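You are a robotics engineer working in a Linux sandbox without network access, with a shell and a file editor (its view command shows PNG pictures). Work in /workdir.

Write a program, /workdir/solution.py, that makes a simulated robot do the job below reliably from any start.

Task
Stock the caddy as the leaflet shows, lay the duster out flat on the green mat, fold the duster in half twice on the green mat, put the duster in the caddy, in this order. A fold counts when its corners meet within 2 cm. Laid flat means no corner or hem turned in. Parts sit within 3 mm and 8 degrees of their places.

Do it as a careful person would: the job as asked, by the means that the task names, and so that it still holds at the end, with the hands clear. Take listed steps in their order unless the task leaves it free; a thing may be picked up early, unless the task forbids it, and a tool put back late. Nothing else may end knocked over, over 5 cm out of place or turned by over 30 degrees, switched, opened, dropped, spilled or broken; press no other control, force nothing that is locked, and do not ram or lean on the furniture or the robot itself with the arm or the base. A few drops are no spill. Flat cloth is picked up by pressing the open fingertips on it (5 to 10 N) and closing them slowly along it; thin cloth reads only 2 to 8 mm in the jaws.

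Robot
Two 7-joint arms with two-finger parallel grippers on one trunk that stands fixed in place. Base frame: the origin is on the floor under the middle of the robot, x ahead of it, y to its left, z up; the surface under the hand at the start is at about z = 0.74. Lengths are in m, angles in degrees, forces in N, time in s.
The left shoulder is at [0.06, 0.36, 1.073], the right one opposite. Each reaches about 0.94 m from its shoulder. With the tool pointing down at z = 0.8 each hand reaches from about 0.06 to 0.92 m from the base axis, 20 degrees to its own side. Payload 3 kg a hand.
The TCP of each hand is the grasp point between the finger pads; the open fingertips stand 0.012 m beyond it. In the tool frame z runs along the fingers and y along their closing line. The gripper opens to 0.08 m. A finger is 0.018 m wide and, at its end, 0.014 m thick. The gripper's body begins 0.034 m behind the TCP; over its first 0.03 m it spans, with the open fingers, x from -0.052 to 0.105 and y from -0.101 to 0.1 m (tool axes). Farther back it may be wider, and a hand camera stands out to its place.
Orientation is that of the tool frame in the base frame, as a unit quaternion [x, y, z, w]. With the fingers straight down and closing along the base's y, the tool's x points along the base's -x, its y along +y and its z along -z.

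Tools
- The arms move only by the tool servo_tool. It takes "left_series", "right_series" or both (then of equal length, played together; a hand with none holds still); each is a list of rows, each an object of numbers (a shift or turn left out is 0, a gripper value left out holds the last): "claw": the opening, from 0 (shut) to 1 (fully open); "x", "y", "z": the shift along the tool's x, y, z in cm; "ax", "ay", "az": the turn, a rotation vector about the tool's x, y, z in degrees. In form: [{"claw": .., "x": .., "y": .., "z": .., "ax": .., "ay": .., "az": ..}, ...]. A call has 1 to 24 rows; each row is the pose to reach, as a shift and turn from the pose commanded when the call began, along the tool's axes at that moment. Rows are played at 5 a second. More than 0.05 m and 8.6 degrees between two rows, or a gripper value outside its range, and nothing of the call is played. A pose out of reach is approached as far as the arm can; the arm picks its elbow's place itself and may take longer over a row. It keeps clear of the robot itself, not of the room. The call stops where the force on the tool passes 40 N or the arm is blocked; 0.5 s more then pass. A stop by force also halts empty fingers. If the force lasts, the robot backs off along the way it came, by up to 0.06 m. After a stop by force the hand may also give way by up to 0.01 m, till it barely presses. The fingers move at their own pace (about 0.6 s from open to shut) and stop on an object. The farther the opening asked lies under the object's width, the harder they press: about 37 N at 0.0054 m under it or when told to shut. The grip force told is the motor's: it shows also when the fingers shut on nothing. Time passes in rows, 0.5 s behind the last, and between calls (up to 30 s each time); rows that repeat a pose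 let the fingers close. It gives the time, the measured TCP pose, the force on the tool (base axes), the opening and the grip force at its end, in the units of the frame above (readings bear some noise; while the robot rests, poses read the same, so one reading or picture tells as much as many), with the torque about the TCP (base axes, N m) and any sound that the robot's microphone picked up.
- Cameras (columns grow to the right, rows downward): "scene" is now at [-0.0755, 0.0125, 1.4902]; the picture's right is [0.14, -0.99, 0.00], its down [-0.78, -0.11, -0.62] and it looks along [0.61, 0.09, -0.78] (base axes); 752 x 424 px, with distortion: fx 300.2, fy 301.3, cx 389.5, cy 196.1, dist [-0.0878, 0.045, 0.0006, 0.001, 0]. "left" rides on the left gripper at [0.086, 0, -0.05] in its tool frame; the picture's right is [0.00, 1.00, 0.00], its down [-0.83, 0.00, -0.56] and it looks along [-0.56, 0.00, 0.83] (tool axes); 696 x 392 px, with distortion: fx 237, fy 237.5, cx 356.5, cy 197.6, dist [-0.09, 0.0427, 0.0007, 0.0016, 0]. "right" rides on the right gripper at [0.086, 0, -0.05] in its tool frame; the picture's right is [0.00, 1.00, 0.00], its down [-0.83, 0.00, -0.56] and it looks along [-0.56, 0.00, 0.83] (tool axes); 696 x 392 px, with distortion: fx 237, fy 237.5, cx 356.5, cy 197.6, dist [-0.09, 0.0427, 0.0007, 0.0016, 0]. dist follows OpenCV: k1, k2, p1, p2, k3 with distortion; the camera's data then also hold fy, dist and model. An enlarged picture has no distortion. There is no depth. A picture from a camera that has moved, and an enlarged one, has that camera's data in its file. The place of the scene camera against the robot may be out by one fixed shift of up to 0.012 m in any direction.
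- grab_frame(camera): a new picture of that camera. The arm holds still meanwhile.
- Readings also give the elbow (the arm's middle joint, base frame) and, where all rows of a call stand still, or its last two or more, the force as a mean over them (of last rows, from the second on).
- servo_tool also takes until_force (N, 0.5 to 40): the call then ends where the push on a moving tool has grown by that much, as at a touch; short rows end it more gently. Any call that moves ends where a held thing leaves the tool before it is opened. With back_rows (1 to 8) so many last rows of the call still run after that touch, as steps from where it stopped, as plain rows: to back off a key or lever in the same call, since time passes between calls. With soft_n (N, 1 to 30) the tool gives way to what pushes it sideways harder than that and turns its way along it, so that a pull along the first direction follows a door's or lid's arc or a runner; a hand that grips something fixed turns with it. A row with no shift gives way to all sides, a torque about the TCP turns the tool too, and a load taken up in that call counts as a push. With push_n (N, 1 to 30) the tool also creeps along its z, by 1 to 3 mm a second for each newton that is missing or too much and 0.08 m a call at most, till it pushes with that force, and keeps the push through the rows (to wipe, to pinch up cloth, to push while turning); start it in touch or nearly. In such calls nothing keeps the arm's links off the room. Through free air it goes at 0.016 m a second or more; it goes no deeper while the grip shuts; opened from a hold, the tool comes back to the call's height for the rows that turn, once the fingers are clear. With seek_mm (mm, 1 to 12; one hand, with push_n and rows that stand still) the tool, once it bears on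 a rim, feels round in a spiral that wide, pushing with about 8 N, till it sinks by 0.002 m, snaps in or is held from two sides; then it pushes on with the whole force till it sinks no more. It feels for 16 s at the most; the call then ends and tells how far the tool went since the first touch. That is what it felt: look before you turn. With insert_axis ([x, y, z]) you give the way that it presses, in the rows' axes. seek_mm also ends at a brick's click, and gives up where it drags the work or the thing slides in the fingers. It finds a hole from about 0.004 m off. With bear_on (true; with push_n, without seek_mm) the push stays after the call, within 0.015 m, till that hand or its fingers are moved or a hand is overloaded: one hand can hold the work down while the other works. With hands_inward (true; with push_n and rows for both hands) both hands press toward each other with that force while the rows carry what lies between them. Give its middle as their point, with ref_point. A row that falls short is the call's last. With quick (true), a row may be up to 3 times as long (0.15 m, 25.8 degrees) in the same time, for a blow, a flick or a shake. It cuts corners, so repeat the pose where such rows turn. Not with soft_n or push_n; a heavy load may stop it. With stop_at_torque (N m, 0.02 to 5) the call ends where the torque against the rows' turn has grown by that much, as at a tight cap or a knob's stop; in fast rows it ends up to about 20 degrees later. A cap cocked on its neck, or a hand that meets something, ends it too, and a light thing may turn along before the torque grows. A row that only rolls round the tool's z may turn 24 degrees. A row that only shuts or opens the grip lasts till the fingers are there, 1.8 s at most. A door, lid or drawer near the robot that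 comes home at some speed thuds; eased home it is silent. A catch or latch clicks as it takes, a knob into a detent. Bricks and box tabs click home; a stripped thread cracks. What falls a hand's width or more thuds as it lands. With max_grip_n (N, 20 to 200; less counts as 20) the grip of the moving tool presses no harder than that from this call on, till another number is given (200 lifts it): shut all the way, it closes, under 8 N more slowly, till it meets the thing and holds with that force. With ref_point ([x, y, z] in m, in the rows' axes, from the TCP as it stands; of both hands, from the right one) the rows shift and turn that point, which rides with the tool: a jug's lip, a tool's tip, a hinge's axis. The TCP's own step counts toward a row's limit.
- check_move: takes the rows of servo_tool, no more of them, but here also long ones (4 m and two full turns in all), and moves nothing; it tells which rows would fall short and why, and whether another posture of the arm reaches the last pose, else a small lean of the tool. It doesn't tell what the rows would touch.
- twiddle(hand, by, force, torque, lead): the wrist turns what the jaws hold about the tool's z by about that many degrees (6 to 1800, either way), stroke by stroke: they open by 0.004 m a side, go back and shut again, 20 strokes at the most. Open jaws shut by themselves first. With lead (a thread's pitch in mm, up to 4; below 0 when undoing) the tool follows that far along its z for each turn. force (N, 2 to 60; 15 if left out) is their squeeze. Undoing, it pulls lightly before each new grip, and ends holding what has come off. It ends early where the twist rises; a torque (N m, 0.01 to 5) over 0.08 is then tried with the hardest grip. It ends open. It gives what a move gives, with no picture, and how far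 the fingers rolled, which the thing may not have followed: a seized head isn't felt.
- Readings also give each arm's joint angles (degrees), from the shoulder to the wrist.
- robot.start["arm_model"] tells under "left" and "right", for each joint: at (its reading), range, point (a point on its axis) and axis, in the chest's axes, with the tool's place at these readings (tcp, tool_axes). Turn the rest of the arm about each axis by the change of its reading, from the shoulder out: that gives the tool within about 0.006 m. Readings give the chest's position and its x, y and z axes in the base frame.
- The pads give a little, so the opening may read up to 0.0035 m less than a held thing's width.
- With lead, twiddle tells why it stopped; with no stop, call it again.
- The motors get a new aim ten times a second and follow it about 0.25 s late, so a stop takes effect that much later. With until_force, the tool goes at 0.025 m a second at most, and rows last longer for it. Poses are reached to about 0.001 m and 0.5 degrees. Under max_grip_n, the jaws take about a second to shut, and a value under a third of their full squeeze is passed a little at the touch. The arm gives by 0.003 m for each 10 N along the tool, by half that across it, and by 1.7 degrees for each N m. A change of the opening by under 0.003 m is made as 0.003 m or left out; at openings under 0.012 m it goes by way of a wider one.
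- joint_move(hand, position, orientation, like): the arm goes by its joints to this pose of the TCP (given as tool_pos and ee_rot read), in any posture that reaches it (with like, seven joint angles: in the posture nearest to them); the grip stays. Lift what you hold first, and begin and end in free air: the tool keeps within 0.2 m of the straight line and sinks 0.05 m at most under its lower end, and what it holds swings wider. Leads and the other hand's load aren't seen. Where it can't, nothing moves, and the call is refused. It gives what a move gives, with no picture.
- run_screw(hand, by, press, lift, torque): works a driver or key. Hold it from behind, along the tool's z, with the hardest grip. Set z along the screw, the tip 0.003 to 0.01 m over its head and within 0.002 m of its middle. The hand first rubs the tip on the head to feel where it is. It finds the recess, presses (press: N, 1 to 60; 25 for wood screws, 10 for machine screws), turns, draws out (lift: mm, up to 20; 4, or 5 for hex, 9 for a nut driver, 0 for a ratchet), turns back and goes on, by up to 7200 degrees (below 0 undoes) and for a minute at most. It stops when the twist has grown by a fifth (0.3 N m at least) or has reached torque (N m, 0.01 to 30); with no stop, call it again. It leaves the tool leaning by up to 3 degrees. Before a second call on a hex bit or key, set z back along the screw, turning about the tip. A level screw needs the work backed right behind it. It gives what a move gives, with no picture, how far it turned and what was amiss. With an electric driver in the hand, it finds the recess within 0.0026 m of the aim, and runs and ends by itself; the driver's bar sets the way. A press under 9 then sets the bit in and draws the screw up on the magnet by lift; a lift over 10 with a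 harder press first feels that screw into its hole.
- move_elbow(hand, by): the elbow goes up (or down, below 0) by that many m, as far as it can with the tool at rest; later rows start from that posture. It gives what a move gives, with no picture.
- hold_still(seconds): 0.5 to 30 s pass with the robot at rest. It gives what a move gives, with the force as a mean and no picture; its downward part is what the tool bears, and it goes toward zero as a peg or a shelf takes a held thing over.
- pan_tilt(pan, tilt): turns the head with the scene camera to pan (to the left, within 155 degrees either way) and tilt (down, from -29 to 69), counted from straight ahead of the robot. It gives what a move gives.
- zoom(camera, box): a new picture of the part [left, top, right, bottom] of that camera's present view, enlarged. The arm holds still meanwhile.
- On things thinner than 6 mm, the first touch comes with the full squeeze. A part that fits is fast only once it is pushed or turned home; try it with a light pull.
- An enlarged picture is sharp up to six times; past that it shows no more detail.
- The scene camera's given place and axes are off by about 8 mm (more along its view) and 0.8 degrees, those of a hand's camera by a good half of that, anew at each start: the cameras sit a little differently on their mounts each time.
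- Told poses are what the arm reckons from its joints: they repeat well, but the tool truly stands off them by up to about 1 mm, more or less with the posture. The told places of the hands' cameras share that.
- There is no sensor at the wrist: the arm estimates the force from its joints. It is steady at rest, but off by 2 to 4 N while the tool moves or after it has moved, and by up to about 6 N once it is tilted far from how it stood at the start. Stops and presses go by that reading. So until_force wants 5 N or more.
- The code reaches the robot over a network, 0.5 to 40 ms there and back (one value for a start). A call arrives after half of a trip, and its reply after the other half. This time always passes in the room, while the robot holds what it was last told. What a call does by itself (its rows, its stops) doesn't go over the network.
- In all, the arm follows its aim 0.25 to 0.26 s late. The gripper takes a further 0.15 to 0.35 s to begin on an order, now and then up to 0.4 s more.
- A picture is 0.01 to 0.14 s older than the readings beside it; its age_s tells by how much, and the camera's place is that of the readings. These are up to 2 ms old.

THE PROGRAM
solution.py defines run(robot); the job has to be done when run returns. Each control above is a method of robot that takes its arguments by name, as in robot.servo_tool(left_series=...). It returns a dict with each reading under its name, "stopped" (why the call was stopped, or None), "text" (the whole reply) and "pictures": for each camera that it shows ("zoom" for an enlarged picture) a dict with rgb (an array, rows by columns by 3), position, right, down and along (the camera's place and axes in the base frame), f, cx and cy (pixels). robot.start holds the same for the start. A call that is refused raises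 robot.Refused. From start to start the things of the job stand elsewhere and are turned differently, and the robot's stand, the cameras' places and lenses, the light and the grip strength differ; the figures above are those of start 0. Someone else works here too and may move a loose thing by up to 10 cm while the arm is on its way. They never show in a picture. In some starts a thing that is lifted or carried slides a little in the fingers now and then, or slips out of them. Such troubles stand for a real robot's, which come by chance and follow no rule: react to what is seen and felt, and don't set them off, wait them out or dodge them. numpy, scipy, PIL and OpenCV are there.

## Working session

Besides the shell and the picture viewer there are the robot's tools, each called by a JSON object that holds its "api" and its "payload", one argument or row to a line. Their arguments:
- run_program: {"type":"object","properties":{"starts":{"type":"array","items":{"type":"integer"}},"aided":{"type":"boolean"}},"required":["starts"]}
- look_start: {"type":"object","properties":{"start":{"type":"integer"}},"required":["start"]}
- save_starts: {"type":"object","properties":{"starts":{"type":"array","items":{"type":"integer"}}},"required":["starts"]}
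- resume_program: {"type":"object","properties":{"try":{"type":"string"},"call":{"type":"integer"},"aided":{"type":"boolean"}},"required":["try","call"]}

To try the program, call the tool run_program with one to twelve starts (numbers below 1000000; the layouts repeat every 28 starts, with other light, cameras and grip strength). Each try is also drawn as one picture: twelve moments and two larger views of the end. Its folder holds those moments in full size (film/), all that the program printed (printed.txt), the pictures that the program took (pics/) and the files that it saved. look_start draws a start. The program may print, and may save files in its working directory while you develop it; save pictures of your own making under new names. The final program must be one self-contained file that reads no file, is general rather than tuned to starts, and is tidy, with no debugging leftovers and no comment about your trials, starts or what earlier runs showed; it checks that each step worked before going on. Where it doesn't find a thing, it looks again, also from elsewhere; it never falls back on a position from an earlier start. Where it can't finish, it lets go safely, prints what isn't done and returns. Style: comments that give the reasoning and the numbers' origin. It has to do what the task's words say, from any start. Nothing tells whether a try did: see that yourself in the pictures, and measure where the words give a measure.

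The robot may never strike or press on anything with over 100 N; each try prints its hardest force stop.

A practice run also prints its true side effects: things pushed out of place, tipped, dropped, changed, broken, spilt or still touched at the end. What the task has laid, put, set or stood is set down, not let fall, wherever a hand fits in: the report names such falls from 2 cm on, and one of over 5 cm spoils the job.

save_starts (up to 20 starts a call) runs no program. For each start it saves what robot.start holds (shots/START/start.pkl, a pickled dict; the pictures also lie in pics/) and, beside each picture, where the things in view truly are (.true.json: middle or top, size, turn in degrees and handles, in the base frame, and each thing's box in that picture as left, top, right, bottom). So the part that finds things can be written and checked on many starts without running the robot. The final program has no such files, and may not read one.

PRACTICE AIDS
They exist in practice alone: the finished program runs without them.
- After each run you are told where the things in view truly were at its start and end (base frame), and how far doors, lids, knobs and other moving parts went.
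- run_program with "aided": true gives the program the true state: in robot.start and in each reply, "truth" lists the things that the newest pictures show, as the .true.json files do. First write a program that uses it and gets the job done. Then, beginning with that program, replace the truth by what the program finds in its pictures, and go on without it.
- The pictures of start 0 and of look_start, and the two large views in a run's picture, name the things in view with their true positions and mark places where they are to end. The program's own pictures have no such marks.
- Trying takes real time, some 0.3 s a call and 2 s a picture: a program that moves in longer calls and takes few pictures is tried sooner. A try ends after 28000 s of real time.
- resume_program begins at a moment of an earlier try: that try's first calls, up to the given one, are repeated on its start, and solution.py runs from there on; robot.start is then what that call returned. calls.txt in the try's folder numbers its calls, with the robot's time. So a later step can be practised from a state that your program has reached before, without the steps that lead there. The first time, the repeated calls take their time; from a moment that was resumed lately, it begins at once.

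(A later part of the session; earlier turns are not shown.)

```bash
cd /workdir; cat src/00_head.py src/30_arm.py src/90_run.py; cat dev/w1.py dev/w2.py
```

```text
"""Stock the guitar care caddy, then lay out, fold and stow the duster.

Everything is worked out in the table's frame: its origin lies on the table top under the middle
of the green mat, x points away from the robot, y towards the caddy and z up. Lengths are in m and
angles in degrees, except that joint angles are in radians.
"""
import itertools
import math
from collections import namedtuple

import cv2
import numpy as np
from scipy import ndimage
from scipy.optimize import least_squares
from scipy.spatial.transform import Rotation, Slerp

HANDS = ("left", "right")
UP = np.array([0.0, 0.0, 1.0])

# From the robot's description.
TABLE_HEIGHT = 0.74
FULL_OPENING = 0.08
TIP = 0.012                                   # the fingertips stand this far beyond the TCP
CAMERA = np.array([0.086, 0.0, -0.05])        # a hand's camera in the tool frame
ROW_SHIFT, ROW_TURN, ROWS = 0.045, 7.8, 24    # a little under the limits of servo_tool

# Sizes of the things of the job, measured in close pictures and by touch.
MAT_HALF = np.array([0.16, 0.17])
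MAT_TOP = 0.002
TABLE = np.array([[-0.18, -0.185], [0.47, 0.515]])   # its near right corner and its far left one
RIM = 0.03                                    # height of the caddy
FELT = 0.006                                  # height of the caddy's floor
CADDY_HALF = np.array([0.128, 0.105])
SIDE = 0.25                                   # the duster is a square


class Unfinished(Exception):
    """A step of the job can't be done."""


# Colours relative to the grey of the table under the same light.
WHITE, BLACK, GRAPHITE = (1.2, 1.15, 1.1), (0.27, 0.26, 0.26), (0.42, 0.42, 0.43)
YELLOW, BRASS, RED, BLUE = (1.1, 0.85, 0.28), (0.8, 0.63, 0.3), (0.8, 0.3, 0.27), (0.33, 0.5, 0.8)
BLACK_TOP, WHITE_TOP = (BLACK, (0.48, 0.48, 0.48)), (WHITE, (1.6, 1.55, 1.5))
RED_TOP, BLUE_TOP = (RED, (1.3, 0.68, 0.64)), (BLUE, (0.6, 0.85, 1.25))
BORE = (0.19, 0.11, 0.03), (0.2, 0.17, 0.11), (0.6, 0.6, 0.6)

# The parts in the leaflet's order, which fills the row of holes from left to right. `hole` is the
# place along that row, `grip` the TCP's height over the part's foot, `top` the colours of its upper
# end, and `sections` its body and cap as (from height, to height, half width, colour). Two parts have
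# no cap to tell their top by, but a dark `mark` at that height.
Part = namedtuple("Part", "name hole grip square top sections mark", defaults=(None,))
PARTS = [
    Part("guitar polish bottle", 0.0820, 0.063, False, BLACK_TOP, [(0, 0.063, 0.016, WHITE), (0.0713, 0.090, 0.0098, BLACK)]),
    Part("fret oil bottle", 0.0408, 0.052, False, BLACK_TOP, [(0, 0.052, 0.013, YELLOW), (0.0584, 0.074, 0.008, BLACK)]),
    Part("string wax stick", 0.0064, 0.058, False, RED_TOP, [(0, 0.068, 0.009, RED)], 0.047),
    Part("soundhole humidifier", -0.0253, 0.060, True, BLUE_TOP, [(0, 0.074, 0.0105, BLUE)], 0.058),
    Part("brass slide", -0.0600, 0.052, False, BORE, [(0, 0.060, 0.012, BRASS)]),
    Part("graphite tube", -0.0917, 0.056, False, WHITE_TOP, [(0, 0.038, 0.0075, GRAPHITE), (0.0426, 0.054, 0.0047, WHITE)]),
]
HOLE_ROW = 0.100                              # from the caddy's middle towards its far end
PLAY = 0.001                                  # a hole is this much wider than its part, each side


def girth(part):
    """Half the part's width."""
    return part.sections[0][2]


def stature(part):
    return part.sections[-1][1]

# -------------------------------------------------------------------------------------- arms

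def hand_points(opening):
    """Points on the outside of the gripper in the tool frame, close enough to meet a thin tube.

    The body is 0.064 thick; only its plug and the camera stand out to the told limits."""
    body = itertools.product(np.linspace(-0.032, 0.032, 6), np.linspace(-0.101, 0.101, 17), [-0.034])
    shoulders = itertools.product([-0.032, 0.032], np.linspace(-0.101, 0.101, 5), [-0.1])
    plug = itertools.product([-0.052], [-0.03, 0.0, 0.03], [-0.045, -0.1])
    camera = itertools.product([0.05, 0.065, 0.08, 0.093, 0.105], [-0.024, -0.008, 0.008, 0.024], [-0.034])
    profile = [(0, TIP), (0.007, TIP), (0.014, TIP), (0.014, -0.004), (0.021, -0.015), (0.028, -0.025)]
    fingers = [(x, s * (opening / 2 + y), z) for x in (-0.009, 0, 0.009) for s in (-1, 1) for y, z in profile]
    return np.array([*body, *shoulders, *plug, *camera, (0.112, 0, -0.07), *fingers])


class Arm:
    """Kinematics of one arm from robot.start["arm_model"], for many postures at once."""

    # Balls that fill the hand and the wrist: x, y, z in the tool frame, and the radius.
    HAND_BALLS = np.array([[0, 0, -0.012, 0.026], [0.086, 0, -0.055, 0.028], [-0.035, 0, -0.075, 0.02]]
                          + [[0, y, -0.066, 0.036] for y in (-0.07, -0.035, 0, 0.035, 0.07)]
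                          + [[0, 0, -0.13, 0.05], [0, 0, -0.185, 0.055], [0, 0, -0.24, 0.055]])
    RADII = np.r_[HAND_BALLS[:, 3], 0.075, 0.07, 0.065, 0.065, 0.08, 0.07, 0.07, 0.08]
    # The robot gives the wrist and the forearm's end this much more room, and may stall an arm for it.
    BERTHS = np.r_[[0] * len(HAND_BALLS), 0.042, 0.025, [0] * 6]

    def __init__(self, model, origin, axes):
        self.zero = np.radians(model["at"])
        self.low, self.high = np.radians(model["range"]).T
        self.points = np.array(model["point"]) @ axes.T + origin
        self.axes = np.array([unit(axes @ a) for a in model["axis"]])
        self.tcp = axes @ model["tcp"] + origin
        self.tool = Rotation.from_matrix(axes @ np.transpose(model["tool_axes"])).as_matrix()
        self.shoulder = self.points[0]

    def forward(self, q):
        """TCP, tool axes, and the point and axis of each joint."""
        turn, shift = np.tile(np.eye(3), (len(q), 1, 1)), np.zeros((len(q), 3))
        points, axes = np.zeros((2, len(q), 7, 3))
        for i in range(7):
            points[:, i], axes[:, i] = turn @ self.points[i] + shift, turn @ self.axes[i]
            cross, by = np.cross(np.eye(3), self.axes[i]), (q[:, i] - self.zero[i])[:, None, None]
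            turn = turn @ (np.eye(3) + np.sin(by) * cross + (1 - np.cos(by)) * (cross @ cross))
            shift = points[:, i] - turn @ self.points[i]
        return turn @ self.tcp + shift, turn @ self.tool, points, axes

    def guess(self, p, R):
        """The elbow-up posture, swung towards p and rolled towards R."""
        q = np.tile(np.radians([0.0, 15, 0, 125, 0, 40, 0]), (len(p), 1))
        tcp, tool, _, axes = (a[0] for a in self.forward(q[:1]))
        out = p - self.shoulder
        swing = wrap(np.degrees(np.arctan2(out[:, 1], out[:, 0])) - heading(tcp - self.shoulder))
        roll = np.degrees(np.arctan2(R[:, 1, 1], R[:, 0, 1])) - heading(tool[:, 1]) - swing
        middle = np.degrees(self.low[6] + self.high[6]) / 2
        q[:, 0] = np.radians(swing * np.sign(axes[0, 2]))
        q[:, 6] = np.radians(middle + wrap(roll * np.sign(axes[6, 2]) - middle))
        return q

    def solve(self, p, R, q, steps=12):
        """Postures near q that bring the tool to p and R, and by how much they miss.

        Damped least squares; the spare freedom keeps the elbow upright, as the robot does."""
        for _ in range(steps):
            q = np.clip(q, self.low, self.high)
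            tcp, tool, points, axes = self.forward(q)
            miss = np.c_[p - tcp, 0.3 * Rotation.from_matrix(R @ tool.transpose(0, 2, 1)).as_rotvec()]
            J = np.concatenate([np.cross(axes, tcp[:, None] - points), 0.3 * axes], 2).transpose(0, 2, 1)
            wish = -0.3 * q * [0, 0, 1, 0, 0, 0, 0]
            step = np.linalg.solve(J @ J.transpose(0, 2, 1) + 3e-4 * np.eye(6), miss[..., None] - J @ wish[..., None])
            step = (J.transpose(0, 2, 1) @ step)[..., 0] + wish
            q = q + step / np.maximum(1, np.abs(step).max(1) / 0.4)[:, None]
        return np.clip(q, self.low, self.high), np.linalg.norm(miss, axis=1)

    def strain(self, q):
        """0 in the free range; 1 for each joint at its limit or for an elbow all but straight."""
        low = np.where(np.arange(7) == 3, np.radians(30), self.low)
        room = np.degrees(np.minimum(q - low, self.high - q)) / [15, 15, 15, 9, 15, 15, 20]
        return (np.maximum(0, 1 - room) ** 2).sum(-1)

    def balls(self, q):
        """Centres of the balls that fill the arm, from the fingers up to the shoulder."""
        tcp, tool, points, _ = self.forward(q)
        shoulder, upper, elbow, wrist = points[:, 0], points[:, 2], points[:, 3], points[:, 5]
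        links = [wrist + (elbow - wrist) * f for f in (0, 0.25, 0.5, 0.75, 1)]
        links += [shoulder + (upper - shoulder) * f for f in (0.8, 0.4, 0)]
        return np.concatenate([tcp[:, None] + self.HAND_BALLS[:, :3] @ tool.transpose(0, 2, 1), np.stack(links, 1)], 1)


def arms_apart(balls, others):
    """The gap between two arms for each pair of postures, and what the berths leave of it."""
    gaps = np.linalg.norm(balls[:, :, None] - others[:, None], axis=-1) - Arm.RADII[:, None] - Arm.RADII
    return gaps.min((1, 2)), (gaps - np.maximum(Arm.BERTHS[:, None], Arm.BERTHS)).min((1, 2))


def other(hand):
    return HANDS[hand == "left"]


class Rig:
    """The robot as seen from the table: readings, pictures, planning and moves."""

    def __init__(self, robot):
        self.robot, self.last = robot, robot.start
        self.mounts = {hand: np.zeros(6) for hand in HANDS}   # each camera's shift and turn off its told place
        self.greys = {camera: np.full(3, 140.0) for camera in HANDS + ("scene",)}
        self.loads = {hand: np.zeros((0, 3)) for hand in HANDS}   # points of what a hand holds, in its frame
        self.solids = {}
        self.set_frame(np.array([0, 0, TABLE_HEIGHT]), np.eye(3))

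    def set_frame(self, origin, axes):
        self.origin, self.axes = origin, axes
        start = self.robot.start
        chest = axes.T @ (start["chest position"] - origin), axes.T @ np.transpose(start["chest axes"])
        self.arms = {hand: Arm(start["arm_model"][hand], *chest) for hand in HANDS}

    def shift_frame(self, shift, turn):
        self.set_frame(self.origin + self.axes @ shift, self.axes @ spin(turn))

    def call(self, name, **arguments):
        try:
            reply = getattr(self.robot, name)(**arguments)
        except self.robot.Refused as refusal:
            return {"stopped": "refused: %s" % refusal}
        if "left_tool_pos" in reply:
            self.last = reply
        return reply

    # Readings and pictures.

    def pose(self, hand):
        return (self.axes.T @ (self.last[hand + "_tool_pos"] - self.origin),
                self.axes.T @ Rotation.from_quat(self.last[hand + "_ee_rot"]).as_matrix())

    def joints(self, hand):
        return np.radians(self.last[hand + "_joint angles"])[None]

    def opening(self, hand):
        return self.last[hand + "_width"]

    def force(self, hand):
        return self.axes.T @ self.last[hand + "_ft_force"]

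    def view(self, camera, picture):
        position = self.axes.T @ (picture["position"] - self.origin)
        axes = self.axes.T @ np.stack([picture[k] for k in ("right", "down", "along")], 1)
        if camera in HANDS:
            mount = self.mounts[camera]
            position, axes = position + axes @ mount[:3], axes @ Rotation.from_rotvec(mount[3:]).as_matrix()
        return View(camera, picture, position, axes, self.greys[camera], self.opening(camera) if camera in HANDS else 0)

    def look(self, camera):
        return self.view(camera, self.call("grab_frame", camera=camera)["pictures"][camera])

    def zoom(self, view, points):
        """An enlargement of the part of `view` that holds these points."""
        uv = view.pixels(np.reshape(points, (-1, 3)))[0]
        size = np.array(view.rgb.shape[1::-1])
        low = np.clip(uv.min(0), 0, size - 20)
        box = np.r_[low, np.clip(uv.max(0), low + 20, size)]
        return self.view(view.camera, self.call("zoom", camera=view.camera, box=box.tolist())["pictures"]["zoom"])

    # Planning.

    def clearance(self, hand, q, opening, ignore=()):
        """For each posture, the smallest gap between this arm and the things in the room."""
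        arm = self.arms[hand]
        tcp, tool = arm.forward(q)[:2]
        points = tcp[:, None] + np.r_[hand_points(opening), self.loads[hand]] @ tool.transpose(0, 2, 1)
        balls = arm.balls(q)[:, 8:-3]
        gap = np.full(len(q), 0.1)
        for name, solid in self.solids.items():
            if name not in ignore:
                gap = np.minimum(gap, (solid.distance(balls) - arm.RADII[8:-3]).min(1))
                near = solid.distance(tcp) < 0.2
                gap[near] = np.minimum(gap[near], solid.distance(points[near]).min(1))
        return gap

    def weigh(self, hand, paths, opening=FULL_OPENING, ignore=(), start=None):
        """Cost and postures of each path (a list of poses); a cost over 10 rules a path out.

        The cost rises to 5.5 as joints near their limits, and to 10 as a gap shrinks from 25 mm to nil."""
        arm = self.arms[hand]
        P, R = (np.array([[pose[i] for pose in path] for path in paths]) for i in (0, 1))
        q = arm.guess(P[:, 0], R[:, 0]) if start is None else np.repeat(start, len(P), 0)
        postures, cost = [], np.zeros(len(P))
        for k in range(P.shape[1]):
            q, miss = arm.solve(P[:, k], R[:, k], q, 12 if k else 25)
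            tight = np.maximum(0, 1 - self.clearance(hand, q, opening, ignore) / 0.025)
            cost = np.maximum(cost, 5.5 * np.tanh(1.3 * arm.strain(q)) + 3000 * np.maximum(0, miss - 0.001) + 10 * tight ** 2)
            postures.append(q)
        return cost, np.stack(postures, 1)

    def effort(self, hand, q):
        """A small cost for how far the joints have to go to these postures."""
        return 0.2 * np.abs(q - self.joints(hand)).max(-1)

    # Moves.

    def play(self, tracks, **options):
        """Send rows of (position, axes, opening or None) for one hand or both; None unless stopped."""
        for first in range(0, max(map(len, tracks.values())), ROWS):
            series = {}
            for hand, track in tracks.items():
                p0, R0 = self.pose(hand)
                if length(track[first][0] - p0) > 0.049 or angle_between(track[first][1], R0) > 8.4:
                    return "the %s arm has fallen short" % hand
                series[hand + "_series"] = rows = []
                for p, R, opening in track[first:first + ROWS]:
                    step = np.r_[100 * R0.T @ (p - p0), Rotation.from_matrix(R0.T @ R).as_rotvec(degrees=True)]
                    rows.append(dict(zip(("x", "y", "z", "ax", "ay", "az"), step.tolist())))
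                    if opening is not None:
                        rows[-1]["claw"] = float(np.clip(opening / FULL_OPENING, 0, 1))
            stopped = self.call("servo_tool", **series, **options)["stopped"]
            if stopped:
                return stopped
        return None

    def glide(self, paths, speed=0.2, opening=None, ease=2, rest=0, **options):
        """Go through the poses of each hand's path in step, gathering speed over `ease` rows."""
        paths = {hand: [self.pose(hand)] + list(path) for hand, path in paths.items()}
        spans = np.max([[max(length(b[0] - a[0]) / min(speed / 5, ROW_SHIFT), angle_between(a[1], b[1]) / ROW_TURN, 1e-3)
                         for a, b in zip(path, path[1:])] for path in paths.values()], 0)
        marks = np.r_[0, np.cumsum(spans)]
        count = math.ceil(marks[-1]) + 2 * (ease - 1)
        pace = np.minimum(ease, np.minimum(np.arange(1, count + 1), np.arange(count, 0, -1)))
        times = np.minimum(np.cumsum(pace) / pace.sum(), 1) * marks[-1]
        times = np.r_[times, [marks[-1]] * rest]
        tracks = {}
        for hand, path in paths.items():
            positions = np.stack([np.interp(times, marks, [p[i] for p, _ in path]) for i in range(3)], 1)
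            axes = Slerp(marks, Rotation.from_matrix([R for _, R in path]))(times).as_matrix()
            tracks[hand] = [(p, R, opening) for p, R in zip(positions, axes)]
        return self.play(tracks, **options)

    def route(self, hand, goal, posture, opening):
        """Poses that lead to the goal over everything in the way, and their smallest gap.

        The hand rises, crosses as the joints would (which keeps the wrist's roll in range and the
        hand off its own shoulder) and comes down. The lowest crossing with room to spare is taken;
        if there is none, as along the wall, the hand is drawn in towards its shoulder on the way.
        With a load, which may slip, it keeps low rather than straight, and makes do with less room."""
        arm, (p, R), least, best = self.arms[hand], self.pose(hand), np.inf, None
        others = self.arms[other(hand)].balls(self.joints(other(hand)))
        ways, room = itertools.product((0, 0.08, 0.16), (0, 0.03, 0.06, 0.1, 0.14, 0.19, 0.24, 0.3, 0.36)), 0.025
        if len(self.loads[hand]):
            ways, room = ((pull, height) for height in np.arange(0.1, 0.27, 0.02) for pull in (0, 0.03, 0.07, 0.12)), 0.008
        for pull, height in ways:
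            ends = np.array([at(p, max(p[2], height)), at(goal[0], max(goal[0][2], height))])
            q = arm.solve(ends, np.array([R, goal[1]]), np.r_[self.joints(hand), posture[None]])[0]
            share = np.linspace(0, 1, 13)[:, None]
            q = q[0] + (q[1] - q[0]) * share
            tcp, tool = arm.forward(q)[:2]
            tcp += pull * np.minimum(1, 4 * np.minimum(share, 1 - share)) * unit(arm.shoulder - ends.mean(0))
            tcp[:, 2] = ends[0, 2] + (ends[1, 2] - ends[0, 2]) * share[:, 0]
            q, miss = arm.solve(tcp, tool, q, 6)
            gaps = np.minimum(self.clearance(hand, q, opening), arms_apart(arm.balls(q), others)[1])
            gaps -= 3 * miss
            want = length(np.maximum(0, room - gaps))
            if want < least - 0.002:
                least, best = want, (list(zip(tcp, tool)) + [goal], gaps.min())
            if not want:
                break
        return best

    def travel(self, hand, goal, posture=None, opening=None, speed=0.22, alone=True):
        """Bring the tool to the goal through free air. The other arm makes way: at once if this one
        is to work alone, and else if it has to."""
        if posture is None:
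            posture = self.weigh(hand, [[goal]])[1][0, 0]
        for attempt in range(3):
            span = max(self.opening(hand), opening or 0)
            path, gap = self.route(hand, goal, posture, span)
            if (alone or gap < 0.015 or attempt) and not self.parked(other(hand)) and not len(self.loads[other(hand)]):
                self.park(other(hand))
                path = self.route(hand, goal, posture, span)[0]
            if "left the tool" in (self.glide({hand: path}, speed, opening) or ""):
                return False
            if self.reached(hand, goal):
                return True
        return False

    def reached(self, hand, goal, within=0.005):
        p, R = self.pose(hand)
        return length(p - goal[0]) < within and angle_between(R, goal[1]) < 3

    def parking(self, hand):
        """A pose out to the arm's own side, higher than the leaflets, the tallest things about, and
        far enough out for the upper arm to lean forward: upright, the shoulder's joints may swap roles."""
        swing = heading(self.axes[0]) + (60 if hand == "left" else -60)
        return at(self.arms[hand].shoulder[:2] + 0.62 * way(swing), 0.32), downward(swing + 180)

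    def parked(self, hand):
        return length(self.pose(hand)[0] - self.parking(hand)[0]) < 0.03

    def park(self, hand):
        goal = self.parking(hand)
        for attempt in range(3):
            if self.parked(hand):
                break
            if attempt:
                # The robot stalls an arm that is too near the other one, till the hands part.
                (p, R), (q, S) = self.pose(hand), self.pose(other(hand))
                away = at(0.04 * unit((p - q)[:2]), 0.02)
                self.glide({hand: [(p + away, R)], other(hand): [(q + away * [-1, -1, 1], S)]}, 0.1)
            posture = self.weigh(hand, [[goal]])[1][0, 0]
            self.glide({hand: self.route(hand, goal, posture, self.opening(hand))[0]}, 0.22)
            self.straighten(hand, 0.6)

    def straighten(self, hand, within):
        """Set the elbow upright again, as the plans have it, if it has wandered and there is room."""
        q = self.joints(hand)
        upright = self.weigh(hand, [[self.pose(hand)]])[1][0]
        between = q + (upright - q) * np.linspace(0, 1, 9)[:, None]
        if np.abs(upright - q).max() > within and self.clearance(hand, between, self.opening(hand)).min() > 0.04:
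            self.call("joint_move", hand=hand, position=self.last[hand + "_tool_pos"], orientation=self.last[hand + "_ee_rot"],
                      like=np.degrees(upright[0]).tolist())

    def set_opening(self, hands, opening, rows=4):
        """The fingers begin up to 0.75 s late, so the pose is repeated till they are there."""
        rows = [{"claw": float(opening / FULL_OPENING)}] * rows
        return self.call("servo_tool", **{hand + "_series": rows for hand in hands})["stopped"]


def vantage(target, distance, side, lean):
    """The tool's pose from which its camera has the target in the middle of its free field.

    That field runs from the picture's top (-6 degrees off the tool's z) to the fingers (50)."""
    R = downward(side, lean)
    sight = R @ [-math.sin(math.radians(22)), 0, math.cos(math.radians(22))]
    return np.asarray(target) - distance * sight - R @ CAMERA, R


def look_from(rig, hands, target, distance, sides=range(0, 360, 15), leans=(22, 10, 0), opening=None):
    """Look at the target from the first of the leans that comes easily to one of these hands."""
    options = []
    for hand in hands:
        poses = [vantage(target, distance, side, lean) for lean in leans for side in sides]
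        cost, q = rig.weigh(hand, [[pose] for pose in poses])
        cost += rig.effort(hand, q[:, 0]) + 0.8 * np.repeat(np.arange(len(leans)), len(sides))
        i = np.argmin(cost)
        options.append((cost[i], hand, poses[i], q[i, 0]))
    _, hand, pose, posture = min(options, key=lambda option: option[0])
    rig.park(other(hand))
    rig.travel(hand, pose, posture, opening=opening)
    rig.straighten(hand, 0.6)
    return rig.look(hand)



# ----------------------------------------------------------------------------------- the job

def run(robot):
    rig, stocking, left_to_do = Rig(robot), None, "the caddy isn't stocked, and the duster isn't folded and put away"
    try:
        find_table(rig)
        hand = min(HANDS, key=lambda each: length(rig.arms[each].shoulder[:2] - Stocking.FIELD[0]))
        calibrate(rig, hand, move_mat=True)
        stocking = Stocking(rig, hand)
        stocking.run()
        left_to_do = "the duster isn't folded and put away"
        calibrate(rig, other(hand), move_mat=False)
        Duster(rig, stocking).run()
    except Unfinished as reason:
        if stocking and len(rig.loads[stocking.hand]):
            stocking.put_down(stocking.held.part)
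        print("Not done: %s, because %s." % (left_to_do, reason))
    for hand in HANDS:
        rig.park(hand)
import os
def variant():
    for i in range(1000):
        try: os.mkdir("/workdir/ctr/%d" % i); return i
        except FileExistsError: pass
DEV = dict(cap=850, scap=420, lenient=False, stock=True)
def noted(name):
    f = getattr(Duster, name)
    def g(self, *a):
        log("        " + name, *a); return f(self, *a)
    setattr(Duster, name, g)
for name in ("smooth", "peel", "put_away", "iron"): noted(name)
_reach = Duster.reach
def reach_(self, *a, **k):
    r = _reach(self, *a, **k)
    if r is None: log("        no reach")
    return r
Duster.reach = reach_
_spread = Duster.spread
def spread_(self):
    if self.rig.last["t"] > DEV["cap"]: raise Unfinished("time cap")
    return _spread(self)
Duster.spread = spread_
def stack(d, tag):
    if not thing(d.rig, "duster"): return
    K = corners(d.rig) * 1000; D = K[:, None] - K; u, v = d.creases; A = K[d.order]
    log("RESULT %s gap %d (%d) " % (tag, np.linalg.norm(D, axis=2).max(), np.linalg.norm(D[..., :2], axis=2).max()) + ' '.join('(%d,%d,z%d)' % ((a - A[0])[:2] @ u, (a - A[0])[:2] @ v, a[2]) for a in A), "area %.3f" % (d.shape.area / SIDE ** 2), (d.shape.lengths * 1000).round().astype(int).tolist(), (d.shape.shortfalls * 1000).round().astype(int).tolist())
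_lf = Duster.lay_flat
def lf(self):
    _lf(self); log("FLAT", self.rig.n)
    if thing(self.rig, "duster"): F = corners(self.rig)[:, :2]; self.F = F - F.mean(0)
Duster.lay_flat = lf
_f0 = Duster.fold
def f0(self, *a):
    n = self.creases; r = _f0(self, *a)
    if self.creases is not n:
        if len(n) < 2: log("FOLD%d" % len(self.creases), self.rig.n, self.creases[-1])
        if len(n) == 1 and hasattr(self, "F"):
            u, v = self.creases; self.order = np.argsort([(3 if p @ u > 0 else 2) if p @ v > 0 else (0 if p @ u > 0 else 1) for p in self.F])
        if len(n): stack(self, "fold2" if len(n) == 1 else "stow")
    return r
Duster.fold = f0
_pat = Duster.pat
def pat(self):
    _pat(self)
    if hasattr(self, "order"): stack(self, "  pat")
Duster.pat = pat
_neat = Duster.neat
def neat(self, *a):
    r = _neat(self, *a)
    if not r: log("RESULT NOT NEAT", a, "area %.3f" % (self.shape.area / SIDE ** 2), (self.shape.lengths * 1000).round())
    return r or DEV["lenient"]
Duster.neat = neat
_srun = Stocking.run
def srun(self):
    try:
        if not DEV["stock"]: raise Unfinished("skipped")
        _srun(self); log("STOCKED t %.0f" % self.rig.last["t"])
    except Unfinished as e:
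        log("STOCKING FAILED", e); print("stocking failed:", e)
        if len(self.rig.loads[self.hand]): self.put_down(self.held.part)
        if self.caddy is None: self.survey()
        self.seated = list(PARTS); self.set_caddy(self.caddy)
Stocking.run = srun
_appr = Stocking.approach
def appr(self, placed):
    if self.rig.last["t"] > DEV["scap"]: raise Unfinished("time cap")
    return _appr(self, placed)
Stocking.approach = appr
_cal = calibrate
def calibrate(rig, hand, move_mat):
    r = _cal(rig, hand, move_mat); log("fine" if move_mat else "second", rig.origin, heading(rig.axes[:, 0]), rig.mounts[hand]); return r
_run = run
def run(robot):
    try:
        lines = open("/workdir/dev/variants.txt").read().strip().split("\n"); V = variant() % len(lines); log("VARIANT", V, lines[V]); v = eval("dict(%s)" % lines[V]); DEV.update(v)
        for t in robot.start.get("truth") or []:
            if t["name"] in NAMES: TRUTH[t["name"]] = t
        _run(robot)
    finally: dump(); log("real %.0f" % (time.time() - T0))

# experiments: several hoists of the folded duster on the mat, then into the tray
DEV.update(trials=[], drop=[], cloth=True)
_drun = Duster.run
def drun(self):
    if DEV["cloth"]: _drun(self)
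Duster.run = drun
# induced slips: the named parts are let fall on their way to the hole
import random
_ins = Stocking.insert
def ins(self, part):
    rig, hand = self.rig, self.hand
    if part.name.split()[-1] in DEV["drop"] or part.name.split()[0] in DEV["drop"]:
        DEV["drop"] = [n for n in DEV["drop"] if n not in part.name.split()[:1] + part.name.split()[-1:]]
        R, posture = self.grips[1]; goal = (self.caddy.hole(part) + (self.SLIDE + 0.005) * UP - R @ self.held.foot, R)
        path = rig.route(hand, goal, posture, rig.opening(hand))[0]; k = random.randint(2, 10); p, S = path[k]
        log("        route top %.3f" % max(p[2] for p, _ in path))
        rig.glide({hand: path[:k] + [(p, spin(random.choice((-25, 25)), S[:, 1]) @ S)]}, 0.1); rig.set_opening([hand], 0.06); rig.set_opening([hand], 0)
        log("DROPPED", part.name, (rig.pose(hand)[0] * 1000).round())
    return _ins(self, part)
Stocking.insert = ins
traced("pick_up")
_c4 = Rig.call
def c4(self, name, **k):
    r = _c4(self, name, **k)
    if "seek_mm" in k: log("        SEEK", " ".join(l for l in r.get("text", "").split("\n") if not l.startswith(("left_", "right_", "t:", "chest", "head", "left joints", "right joints", "stops so")))[:300], r["stopped"])
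    return r
Rig.call = c4
```

```bash
cd /workdir; sed -n 222,378p src/65_duster.py
```

```text
            if (np.abs(path[0][0][:2]) > MAT_HALF + 0.01).any():
                rise += FELT * self.stocking.caddy.in_tray(path[0][0]) - MAT_TOP
            low[hand] = path[0][0] + rise * UP, spin(-tilt, at(leftward(grip.inward), 0)) @ path[0][1]
        # Each hand comes in by itself, well apart from the other; the last stretch they go together.
        middle = np.mean([p for p, _ in low.values()], 0)
        for grip, (hand, _, posture) in list(zip(grips, hands)) * 2:
            goal = at(low[hand][0] + (0.04 * unit(low[hand][0] - middle) if len(grips) == 2 else 0), HOVER), low[hand][1]
            if not rig.reached(hand, goal, 0.03):
                rig.travel(hand, goal, posture, opening=grip.opening, alone=len(grips) == 1)
                if len(grips) == 2:
                    rig.straighten(hand, 0.3)
        rig.glide({hand: [(p + 0.065 * UP, R)] for hand, (p, R) in low.items()}, 0.15)
        if not all(rig.reached(hand, (p + 0.065 * UP, R)) for hand, (p, R) in low.items()):
            self.misses += 2
            return False
        rig.glide({hand: [(p + 0.015 * UP, R)] for hand, (p, R) in low.items()}, 0.1, ease=1)
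        if all(self.pinch(hand, grip, low[hand]) for hand, grip in zip(low, grips)) and all(map(self.has_cloth, low)):
            self.misses = 0
            return True
        self.misses += 1
        self.let_go(low)
        return False

    def let_go(self, hands, stroke=(), opening=0.04):
        """Open, make the stroke (a list of shifts) as far as there is room for it, and rise."""
        rig = self.rig
        paths = {hand: [(p + shift, R) for shift in (np.zeros(3), *stroke)] for hand in hands for p, R in [rig.pose(hand)]}
        costs = np.max([rig.weigh(hand, [[pose] for pose in path], opening, start=rig.joints(hand))[0] for hand, path in paths.items()], 0)
        count = np.cumprod(costs <= max(self.LIMIT, costs[0])).sum()
        paths = {hand: path[:count] + [(path[count - 1][0] + 0.03 * UP, path[0][1])] for hand, path in paths.items()}
        if count > 2:
            # The back finger keeps behind the hem till that has left the jaws, so it can't fall back.
            rig.set_opening(hands, 0.013)
            rig.glide({hand: path[1:2] for hand, path in paths.items()}, 0.06, ease=1)
            paths = {hand: path[1:] for hand, path in paths.items()}
        rig.set_opening(hands, opening)
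        rig.glide(paths, 0.06, ease=1)
        rig.glide({hand: [(at(path[-1][0], max(path[-1][0][2] + 0.01, HOVER)), path[0][1])] for hand, path in paths.items()}, 0.15)

    def carry(self, paths, speed, **options):
        """Go along the paths; False if a hand loses the duster, or if it snags. A bunched pinch
        settles thinner under the load, which the robot takes for a loss."""
        rig, hand = self.rig, next(iter(paths))
        while True:
            stopped, held = rig.glide(paths, speed, **options) or "", all(map(self.has_cloth, paths))
            if not held or "left the tool" not in stopped:
                return held and "passed its limit" not in stopped
            distances = [length(p - rig.pose(hand)[0]) for p, _ in paths[hand]]
            first = min(int(np.argmin(distances)) + 1, len(distances) - 1)
            paths = {each: path[first:] for each, path in paths.items()}

    def put_back(self, hands):
        """Set down what is still held where it was taken."""
        lows = {hand: [path[1], path[0]] for hand, path, _ in hands}
        if any(map(self.has_cloth, lows)):
            self.rig.glide(lows, 0.1)
        self.let_go(lows)

    # Laying it out.

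    def hem_moves(self):
        """A duster that lies nearly open is laid down anew from a hem, the soundest first."""
        shape = self.shape
        doubts = np.abs(shape.lengths - SIDE) + shape.shortfalls + np.roll(shape.shortfalls, -1)
        if self.held is not None:
            doubts -= 0.3 * np.linalg.norm(shape.middles - self.held.mean(0), axis=1)
        if self.rounds % 3 == 0:
            # A pleat close to a corner stays in unless the hem is drawn taut from its very ends.
            tips = [Tip(shape.nearest(corner), unit(shape.middle - corner), 1) for corner in shape.corners]
            for k in np.argsort(shape.lengths):
                yield self.by_tips([tips[k], tips[k - 3]], SQUARE)
        hold = HOLD + 0.003 * (self.misses % 2)
        for k, inset in itertools.product(np.argsort(doubts), (0.035, 0.024)):
            along = unit(shape.sides[k])
            edges = shape.nearest(shape.corners[k] + inset * along), shape.nearest(shape.corners[k - 3] - inset * along)
            yield [[hem_grip(edge, leftward(along), hold) for edge in edges]], SQUARE, SIDE - 2 * inset + 0.006

    def tip_moves(self):
        """However the duster is held, its lowest point is a corner, and that is laid down first. Hung
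        from a corner it lies down as a kite; drawn taut between the kite's ends, as a triangle; and drawn
        taut between the triangle's apex and one of its ends, which are the ends of a hem, as a square."""
        tips = self.shape.tips(self.held)
        moves = [(0.1 * (0.5 + tip.chance) + (self.setbacks % 3 == 2 or self.misses // 4 % 2), [tip], KITE) for tip in tips]
        for a, b in itertools.combinations([] if self.creases else tips, 2):
            apart = length(a.point - b.point)
            if apart > SIDE + 0.015:
                moves.append((0.25 * (a.chance * b.chance + max(a.chance, b.chance)), [a, b], TRIANGLE))
            elif apart > 0.16 and self.outcome is not KITE:
                moves.append((a.chance * b.chance * min(1, (apart / 0.21) ** 2), [a, b], SQUARE))
        return (self.by_tips(chosen, outcome) for _, chosen, outcome in sorted(moves, key=lambda move: -move[0]))

    def by_tips(self, tips, outcome):
        """A move: the ways of gripping these tips, the outcome, and how far the hands may draw apart."""
        grips = [tip_grips(tip, 0.006 * (self.misses % 2), self.creases) for tip in tips]
        ways = sorted(itertools.product(range(4), repeat=len(tips)), key=sum)
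        return [[options[i] for options, i in zip(grips, picked)] for picked in ways], outcome, 0.0 if outcome is KITE else DIAGONAL_SPAN + 0.015

    def feasible(self, moves):
        """Those of the moves that the arms can make, each with the first of its grips that come easily."""
        for choices, outcome, widest in moves:
            costs = self.rate([[stations(grip) for grip in grips] for grips in choices])[0]
            best = np.argmin(costs + 0.5 * np.arange(len(costs)) + 100 * (costs > self.LIMIT))
            if costs[best] <= self.LIMIT:
                cost, place, hands = self.plan_lay(choices[best], outcome, widest)
                if cost <= self.LIMIT:
                    yield choices[best], hands, place, outcome, widest

    def spread(self):
        """One move towards laying the duster flat; after every two misses, the next best one."""
        self.rounds = self.rounds + 1 if self.shape.area > 0.75 * SIDE ** 2 else 0
        moves = itertools.chain(self.hem_moves() if self.rounds else [], self.tip_moves())
        plans = list(itertools.islice(self.feasible(moves), self.misses // 2 % 2 + 1))
        if not plans:
            raise Unfinished("the duster lies out of reach")
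        self.look(self.lay(*plans[-1]))

    def lay(self, grips, hands, place, outcome, widest):
        """Lift the duster, draw the hands apart till it is taut, and lay it down in one drawn-out
        move. Returns where it should lie."""
        rig, onward = self.rig, way(place[0])
        if not self.take(grips, hands):
            return self.shape.middle

        def stretch(first, last, slack=0.0):
            return closer({hand: path[first:last] for hand, path, _ in hands}, slack)

        # If one hand loses it high up, the other still lays it down, drawn out.
        lifted = self.carry(stretch(1, 4), 0.15, ease=4, rest=4)
        if not lifted and (rig.pose(hands[0][0])[0][2] < 0.15 or all(self.has_cloth(hand) for hand, _, _ in hands)):
            self.put_back(hands)
            self.misses += 2
            return self.shape.middle
        slack = 0.0
        if len(hands) == 2:
            rig.glide(stretch(3, 5), 0.012, ease=1, until_force=5)
            slack = max(0.0, min(outcome.span, widest) - length(rig.pose("left")[0] - rig.pose("right")[0]))
        self.carry(stretch(5, None, slack), 0.11, ease=3)
        self.held, self.outcome, self.creases = np.array([rig.pose(hand)[0][:2] for hand, _, _ in hands]), outcome, []
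        self.setbacks += outcome is SQUARE or self.setbacks % 3 == 2
        self.let_go([hand for hand, _, _ in hands], hem_stroke(onward, 0.01) if outcome is SQUARE else [at(0.037 * onward, 0)] if outcome is KITE else [])
        return place[2]

    # Mending it where it lies.

    def reach(self, points, closings, opening, rest=0):
        """Take a hand along these (xy, z) with the first of the closing lines that comes easily.
        Returns the hand, or None if neither can."""
        rig, points = self.rig, [(points[0][0], SKIM + 0.08), (points[0][0], SKIM + 0.012), *points]
        costs, picks = self.rate([[[station(xy, z, line) for xy, z in points]] for line in closings], opening)
        best = np.argmin(costs + 0.3 * np.arange(len(costs)))
        (hand, path, posture), = picks[best]
        if costs[best] > self.LIMIT or not rig.travel(hand, path[0], posture, opening=opening):
            return None
        rig.glide({hand: path[1:2]}, 0.15)
        rig.glide({hand: path[2:]}, 0.04, ease=1, rest=rest)
        return hand
```

```bash
cd /workdir; grep -n "def hoist" -A40 src_bak_081/65_duster.py; grep -n "def stow" -A32 src_bak_081/65_duster.py; grep -h RESULT runs/081_start*/log.txt | cut -c1-170; cat dev/variants.txt
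```

```text
600:    def hoist(self, which, hold, middle, facing):
601-        """Lift the folded duster by a folded edge till it hangs free, and lay it down there."""
602-        shape, onward = self.shape, way(facing)
603-        floor = float(self.stocking.caddy.floor(middle))
604-        if which == 2:
605-            k = np.argmax(shape.corners @ sum(self.creases))
606-            inward, half = unit(shape.middle - shape.corners[k]), SIDE / 4 * math.sqrt(2)
607-            grip = hem_grip(shape.nearest(shape.corners[k]), inward, hold)
608-        else:
609-            k = shape.facing(self.creases[which])
610-            inward, half = leftward(unit(shape.sides[k])), SIDE / 4
611-            grip = hem_grip(shape.nearest(shape.middles[k]), inward, abs(hold))
612-            if hold < 0:
613-                hold = -hold
614-                grip = Grip(grip.point, inward, 0.036)
615-        hang, low, turn = 2 * half - hold, SKIM + floor - MAT_TOP + 3 * LAYER, wrap(facing - heading(-inward))
616-        end, top = middle + (half - hold + 0.012) * onward, hang + TIP + RIM + 0.012
617-        over = end - (hang + 0.035) * onward
618-        steps = [(grip.point - 0.004 * inward, 0.036, 0), (grip.point + 0.02 * inward, hang + 0.01, 0), (grip.point + 0.02 * inward, top, 0),
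619-                 ((grip.point + over) / 2, top, turn / 2), (over, top, turn)]
620-        steps += [(end - before * onward, z, turn) for before, z in ((hang + 0.008, floor + hang + 0.004), (0.045, low + 0.025), (0.015, low + 0.003), (0, low))]
621-        return self.fold([([(grip, steps)], [way(heading(each) + turn) for each in self.creases], 0)], 6, lambda crease: ())
622-
623-    def put_away(self):
624-        """True once the duster lies in the tray, still folded."""
625-        for _ in range(5):
626-            if self.stocking.caddy.in_tray(self.shape.outline, -0.004).all():
627-                self.finish("after3")
628-                return self.neat(SIDE / 2, 0.01)
629-            if not self.neat(SIDE / 2, 0.004):
630-                return False
631-            self.stocking.follow_caddy()
632-            if not self.stow():
633-                raise Unfinished("the hands can't get into the tray")
634-        return False
635-
636-
637-TUNE = dict(tilt3=1.5, hold2=0.028, bias2=-0.02, short2=0.01, hold3=0.034, after2=[("skim",), ("press", 0.012, 0)], after3=[("skim",)])
578:    def stow(self):
579-        """Take the folded duster by the middle of a folded edge and draw it over the rim into the tray.
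580-        It trails behind the hand, so that all its layers keep their places. False if the arms can't."""
581-        shape, caddy, hold, choices = self.shape, self.stocking.caddy, TUNE["hold3"], []
582-        onward, low, top = way(caddy.turn + 90), SKIM + FELT - MAT_TOP + 3 * LAYER, 0.129 - hold
583-        end = caddy.place(caddy.TRAY_MIDDLE - [0.015, 0], 0)[:2] + (SIDE / 4 - hold + 0.018) * onward
584-        for crease, penalty in zip(self.creases, (0.6, 0)):
585-            k = shape.facing(crease)
586-            inward = leftward(unit(shape.sides[k]))
587-            grip = hem_grip(shape.nearest(shape.middles[k]), inward, hold)
588-            # A Bezier curve that leaves the way the edge faces and meets the rim squarely.
589-            knots = np.array([grip.point, grip.point - 0.06 * inward, end - 0.2 * onward, end - 0.13 * onward])
590-            steps = [(grip.point - 0.004 * inward, 0.032, 0)]
591-            for t in (0.2, 0.4, 0.6, 0.8, 1):
592-                lead = [(1 - t) ** 2, 2 * t * (1 - t), t * t] @ np.diff(knots, axis=0)
593-                xy = [(1 - t) ** 3, 3 * t * (1 - t) ** 2, 3 * t * t * (1 - t), t ** 3] @ knots
594-                turn = steps[-1][2] + wrap(heading(lead) - heading(-inward) - steps[-1][2])
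595-                steps.append((xy, top if (end - xy) @ onward < 0.24 else 0.038, turn))
596-            steps += [(end - before * onward, z, turn) for before, z in ((0.09, top - 0.005), (0.03, low + 0.008), (0, low))]
597-            choices.append(([(grip, steps)], [way(heading(each) + turn) for each in self.creases], penalty - 2 * crease @ onward))
598-        return self.fold(choices, None, lambda crease: ())
599-
600-    def hoist(self, which, hold, middle, facing):
601-        """Lift the folded duster by a folded edge till it hangs free, and lay it down there."""
602-        shape, onward = self.shape, way(facing)
603-        floor = float(self.stocking.caddy.floor(middle))
604-        if which == 2:
605-            k = np.argmax(shape.corners @ sum(self.creases))
606-            inward, half = unit(shape.middle - shape.corners[k]), SIDE / 4 * math.sqrt(2)
607-            grip = hem_grip(shape.nearest(shape.corners[k]), inward, hold)
608-        else:
609-            k = shape.facing(self.creases[which])
610-            inward, half = leftward(unit(shape.sides[k])), SIDE / 4
RESULT fold2 gap 36 (29) (0,0,z6) (0,-1,z8) (-7,-7,z9) (-1,21,z31) area 0.269 [133, 132, 128, 127] [1, 12, 1, 2]
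RESULT   skim gap 10 (10) (0,0,z6) (0,-1,z8) (-7,-7,z9) (-6,-7,z11) area 0.270 [133, 130, 128, 128] [2, 9, 1, 2]
RESULT   press[0.012, 0] gap 10 (10) (0,0,z6) (-1,-1,z8) (-7,-7,z8) (-6,-7,z11) area 0.270 [133, 131, 128, 128] [2, 9, 1, 2]
RESULT TRIAL 1 0.034 4 turn 15
RESULT stow gap 12 (12) (0,0,z4) (-6,5,z7) (-10,5,z8) (-9,5,z10) area 0.232 [135, 113, 125, 107] [3, 6, 1, 3]
RESULT TRIAL 1 -0.03 0 turn -1
RESULT stow gap 72 (72) (0,0,z11) (-61,-20,z8) (-69,4,z3) (-71,5,z6) area 0.206 [152, 97, 118, 96] [8, 6, 2, 4]
RESULT TRIAL 2 0.034 4 turn -1
RESULT stow gap 57 (57) (0,0,z15) (-32,19,z8) (-45,34,z14) (-45,32,z17) area 0.224 [117, 127, 138, 113] [13, 19, 12, 17]
RESULT TRIAL 1 0.034 1.5 turn -2
RESULT stow gap 76 (76) (0,0,z15) (-56,42,z6) (-59,42,z8) (-61,45,z10) area 0.231 [96, 119, 155, 123] [10, 15, 12, 16]
RESULT TRIAL 2 0.034 1.5 turn 8
RESULT stow gap 55 (54) (0,0,z15) (-30,28,z6) (-44,29,z3) (-47,27,z3) area 0.228 [118, 121, 143, 114] [12, 20, 11, 13]
RESULT TRIAL 0 0.034 4 turn 1
RESULT stow gap 40 (39) (0,0,z16) (-15,8,z7) (-33,8,z5) (-38,9,z6) area 0.241 [128, 119, 140, 115] [13, 13, 9, 11]
RESULT TRAY (1, 0.034, 4)
RESULT stow gap 62 (61) (0,0,z16) (-36,33,z9) (-51,27,z10) (-54,29,z11) area 0.259 [129, 124, 147, 118] [18, 19, 3, 15]
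RESULT   skim gap 61 (61) (0,0,z16) (-36,33,z9) (-51,27,z10) (-53,28,z12) area 0.261 [132, 125, 145, 118] [18, 19, 3, 13]
RESULT fold2 gap 32 (25) (0,0,z2) (-1,-6,z3) (-7,10,z3) (-4,18,z24) area 0.268 [134, 128, 127, 130] [7, 1, 2, 1]
RESULT   skim gap 22 (18) (0,0,z2) (-1,-7,z3) (-7,9,z3) (-5,8,z18) area 0.268 [133, 128, 127, 129] [7, 1, 1, 0]
RESULT   press[0.012, 0] gap 22 (18) (0,0,z2) (-1,-7,z3) (-8,9,z3) (-7,9,z16) area 0.269 [134, 128, 127, 130] [7, 1, 2, 1]
RESULT TRIAL 2 0.034 4 turn 12
RESULT stow gap 27 (25) (0,0,z2) (9,-3,z3) (4,14,z7) (9,21,z15) area 0.260 [134, 123, 125, 131] [6, 7, 7, 2]
RESULT TRIAL 1 0.034 4 turn 0
RESULT stow gap 20 (15) (0,0,z3) (-2,1,z3) (-3,14,z6) (0,15,z17) area 0.243 [129, 122, 125, 113] [1, 4, 2, 1]
RESULT TRIAL 1 -0.03 0 turn 1
RESULT stow gap 61 (60) (0,0,z2) (1,-16,z3) (37,-28,z3) (-18,-6,z12) area 0.222 [128, 142, 153, 74] [1, 20, 11, 15]
RESULT TRIAL 2 0.034 1.5 turn 4
RESULT stow gap 144 (143) (0,0,z3) (7,-38,z2) (11,-91,z2) (-48,37,z24) area 0.208 [137, 63, 106, 171] [15, 11, 4, 2]
RESULT TRIAL 1 0.034 1.5 turn 17
RESULT stow gap 160 (160) (0,0,z3) (2,-81,z3) (-24,-106,z11) (-50,51,z18) area 0.235 [112, 32, 159, 172] [3, 8, 11, 3]
RESULT TRIAL 0 0.034 4 turn 3
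RESULT stow gap 99 (99) (0,0,z9) (27,-14,z3) (-10,-50,z3) (34,38,z3) area 0.251 [135, 196, 123, 103] [12, 18, 35, 12]
RESULT TRAY (2, 0.034, 4)
RESULT stow gap 101 (101) (0,0,z6) (38,-45,z7) (-60,-63,z6) (-20,12,z7) area 0.318 [153, 147, 99, 190] [15, 16, 13, 16]
RESULT   skim gap 101 (101) (0,0,z6) (38,-45,z7) (-60,-63,z6) (-20,12,z7) area 0.312 [160, 154, 91, 180] [11, 20, 12, 14]
RESULT fold2 gap 23 (9) (0,0,z3) (-4,1,z8) (-5,3,z16) (-2,8,z25) area 0.270 [134, 130, 130, 128] [5, 7, 1, 2]
RESULT   skim gap 17 (6) (0,0,z3) (-4,1,z8) (-5,3,z16) (-4,3,z20) area 0.269 [134, 128, 130, 128] [5, 7, 1, 3]
RESULT   press[0.012, 0] gap 14 (6) (0,0,z4) (-4,1,z7) (-6,2,z13) (-4,3,z17) area 0.271 [134, 129, 130, 128] [3, 6, 1, 2]
RESULT TRIAL 1 0.034 1.5 turn 8
RESULT stow gap 20 (10) (0,0,z3) (-1,-6,z4) (-8,-6,z13) (-7,-6,z21) area 0.265 [139, 126, 129, 122] [2, 12, 2, 2]
RESULT TRIAL 2 0.034 1.5 turn -2
RESULT stow gap 25 (13) (0,0,z4) (3,-8,z7) (11,-7,z19) (7,-8,z27) area 0.266 [131, 127, 127, 132] [4, 3, 2, 2]
RESULT TRIAL 1 0.034 4 turn -1
RESULT stow gap 29 (29) (0,0,z4) (0,-4,z11) (15,-2,z20) (-3,20,z20) area 0.259 [137, 120, 122, 131] [8, 3, 2, 4]
RESULT TRIAL 2 0.034 4 turn -5
RESULT stow gap 36 (33) (0,0,z5) (12,-8,z11) (23,-11,z12) (4,15,z26) area 0.257 [131, 127, 118, 139] [14, 4, 8, 5]
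RESULT TRIAL 1 -0.03 0 turn -6
RESULT stow gap 32 (31) (0,0,z5) (12,-13,z7) (22,-22,z12) (-5,-8,z8) area 0.213 [72, 109, 163, 143] [3, 11, 7, 26]
RESULT TRIAL 0 0.034 4 turn -4
RESULT stow gap 103 (103) (0,0,z3) (-12,-41,z2) (5,-103,z4) (-40,-74,z3) area 0.241 [129, 160, 119, 107] [2, 24, 20, 22]
RESULT TRAY (1, 0.034, 4)
RESULT stow gap 199 (197) (0,0,z6) (-75,-117,z7) (-31,-194,z30) (-71,-44,z10) area 0.348 [170, 211, 161, 152] [18, 34, 15, 43]
RESULT   skim gap 199 (197) (0,0,z6) (-75,-117,z7) (-31,-194,z30) (-71,-44,z10) area 0.344 [179, 208, 158, 138] [20, 36, 14, 40]
RESULT fold2 gap 21 (11) (0,0,z4) (-1,1,z4) (-3,5,z12) (-3,10,z22) area 0.268 [135, 130, 127, 126] [6, 3, 1, 1]
RESULT   skim gap 17 (9) (0,0,z4) (-1,1,z4) (-4,5,z12) (-5,8,z18) area 0.268 [136, 130, 126, 126] [5, 4, 1, 0]
RESULT   press[0.012, 0] gap 14 (8) (0,0,z3) (-1,1,z4) (-5,5,z10) (-5,7,z15) area 0.269 [136, 130, 127, 126] [4, 4, 1, 0]
RESULT TRIAL 1 0.034 1.5 turn 10
RESULT stow gap 15 (11) (0,0,z4) (2,-9,z3) (1,-10,z8) (-2,-11,z14) area 0.262 [136, 124, 125, 126] [2, 5, 2, 1]
RESULT TRIAL 2 0.034 1.5 turn 0
RESULT stow gap 17 (13) (0,0,z5) (6,-12,z4) (3,-11,z10) (-4,-4,z16) area 0.268 [140, 123, 124, 136] [6, 9, 9, 4]
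RESULT TRIAL 1 0.034 4 turn 0
RESULT stow gap 29 (29) (0,0,z6) (0,-6,z9) (-2,11,z11) (-9,20,z16) area 0.274 [140, 125, 122, 141] [14, 1, 2, 0]
RESULT TRIAL 2 0.034 4 turn -3
RESULT stow gap 24 (23) (0,0,z11) (11,-7,z8) (17,-4,z13) (11,15,z15) area 0.255 [141, 118, 121, 135] [8, 11, 11, 9]
RESULT TRIAL 1 -0.03 0 turn 0
RESULT stow gap 49 (49) (0,0,z7) (10,-8,z6) (46,-17,z5) (5,-15,z11) area 0.210 [85, 88, 148, 178] [11, 9, 11, 36]
RESULT TRIAL 0 0.034 4 turn -5
RESULT stow gap 90 (90) (0,0,z3) (-16,-11,z4) (13,-11,z7) (-65,32,z3) area 0.227 [137, 137, 146, 80] [9, 25, 6, 20]
RESULT TRAY (1, 0.034, 4)
RESULT stow gap 154 (154) (0,0,z10) (-24,-30,z9) (13,-63,z7) (-35,83,z7) area 0.268 [83, 167, 125, 176] [21, 19, 26, 19]
RESULT   skim gap 154 (154) (0,0,z10) (-24,-30,z9) (13,-63,z7) (-35,83,z7) area 0.271 [82, 167, 126, 179] [21, 17, 27, 18]
RESULT fold2 gap 24 (18) (0,0,z3) (0,0,z4) (0,-6,z4) (-1,11,z21) area 0.273 [131, 131, 130, 132] [2, 6, 1, 2]
RESULT   skim gap 16 (8) (0,0,z3) (0,0,z4) (0,-5,z4) (-2,3,z18) area 0.273 [131, 130, 130, 132] [2, 6, 1, 2]
RESULT   press[0.012, 0] gap 14 (9) (0,0,z3) (0,0,z3) (-4,-7,z3) (0,1,z14) area 0.272 [132, 132, 130, 129] [1, 10, 1, 2]
RESULT TRIAL 1 -0.03 0 turn 11
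RESULT TRIAL 1 0.034 1.5 turn 11
RESULT stow gap 16 (10) (0,0,z3) (1,-4,z3) (1,-8,z3) (7,0,z16) area 0.260 [129, 127, 129, 125] [2, 1, 1, 1]
RESULT TRIAL 2 0.034 1.5 turn 0
RESULT stow gap 18 (11) (0,0,z3) (0,-5,z2) (-1,-7,z3) (-1,3,z17) area 0.263 [134, 124, 126, 131] [5, 8, 2, 3]
RESULT TRIAL 1 0.034 4 turn 0
RESULT stow gap 32 (30) (0,0,z3) (0,-1,z3) (3,-2,z3) (5,27,z15) area 0.262 [131, 124, 124, 133] [6, 2, 1, 1]
RESULT TRIAL 2 0.034 4 turn 2
RESULT stow gap 39 (37) (0,0,z3) (-1,-1,z3) (16,-10,z3) (2,24,z16) area 0.269 [130, 122, 128, 144] [14, 1, 6, 3]
RESULT TRIAL 0 0.034 4 turn 2
RESULT stow gap 40 (40) (0,0,z3) (-15,-22,z7) (1,-39,z3) (3,-19,z21) area 0.272 [130, 126, 131, 143] [12, 9, 6, 8]
RESULT TRAY (2, 0.034, 4)
RESULT stow gap 82 (82) (0,0,z7) (28,-21,z7) (73,-36,z7) (60,-12,z19) area 0.292 [129, 140, 133, 155] [13, 19, 18, 21]
RESULT   skim gap 83 (83) (0,0,z7) (30,-22,z7) (72,-39,z7) (58,-15,z19) area 0.307 [140, 152, 126, 153] [12, 20, 19, 18]
cap=1100, scap=600
cap=1100, scap=600
cloth=False, scap=1100, drop=["fret","humidifier","tube","wax"]
cap=1100, scap=600
cap=1100, scap=600
cap=1100, scap=600
cap=1100, scap=600
cloth=False, scap=1100, drop=["guitar","humidifier","tube","slide"]
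cap=1100, scap=600
cap=1100, scap=600
cap=1100, scap=600
cap=1100, scap=600
```

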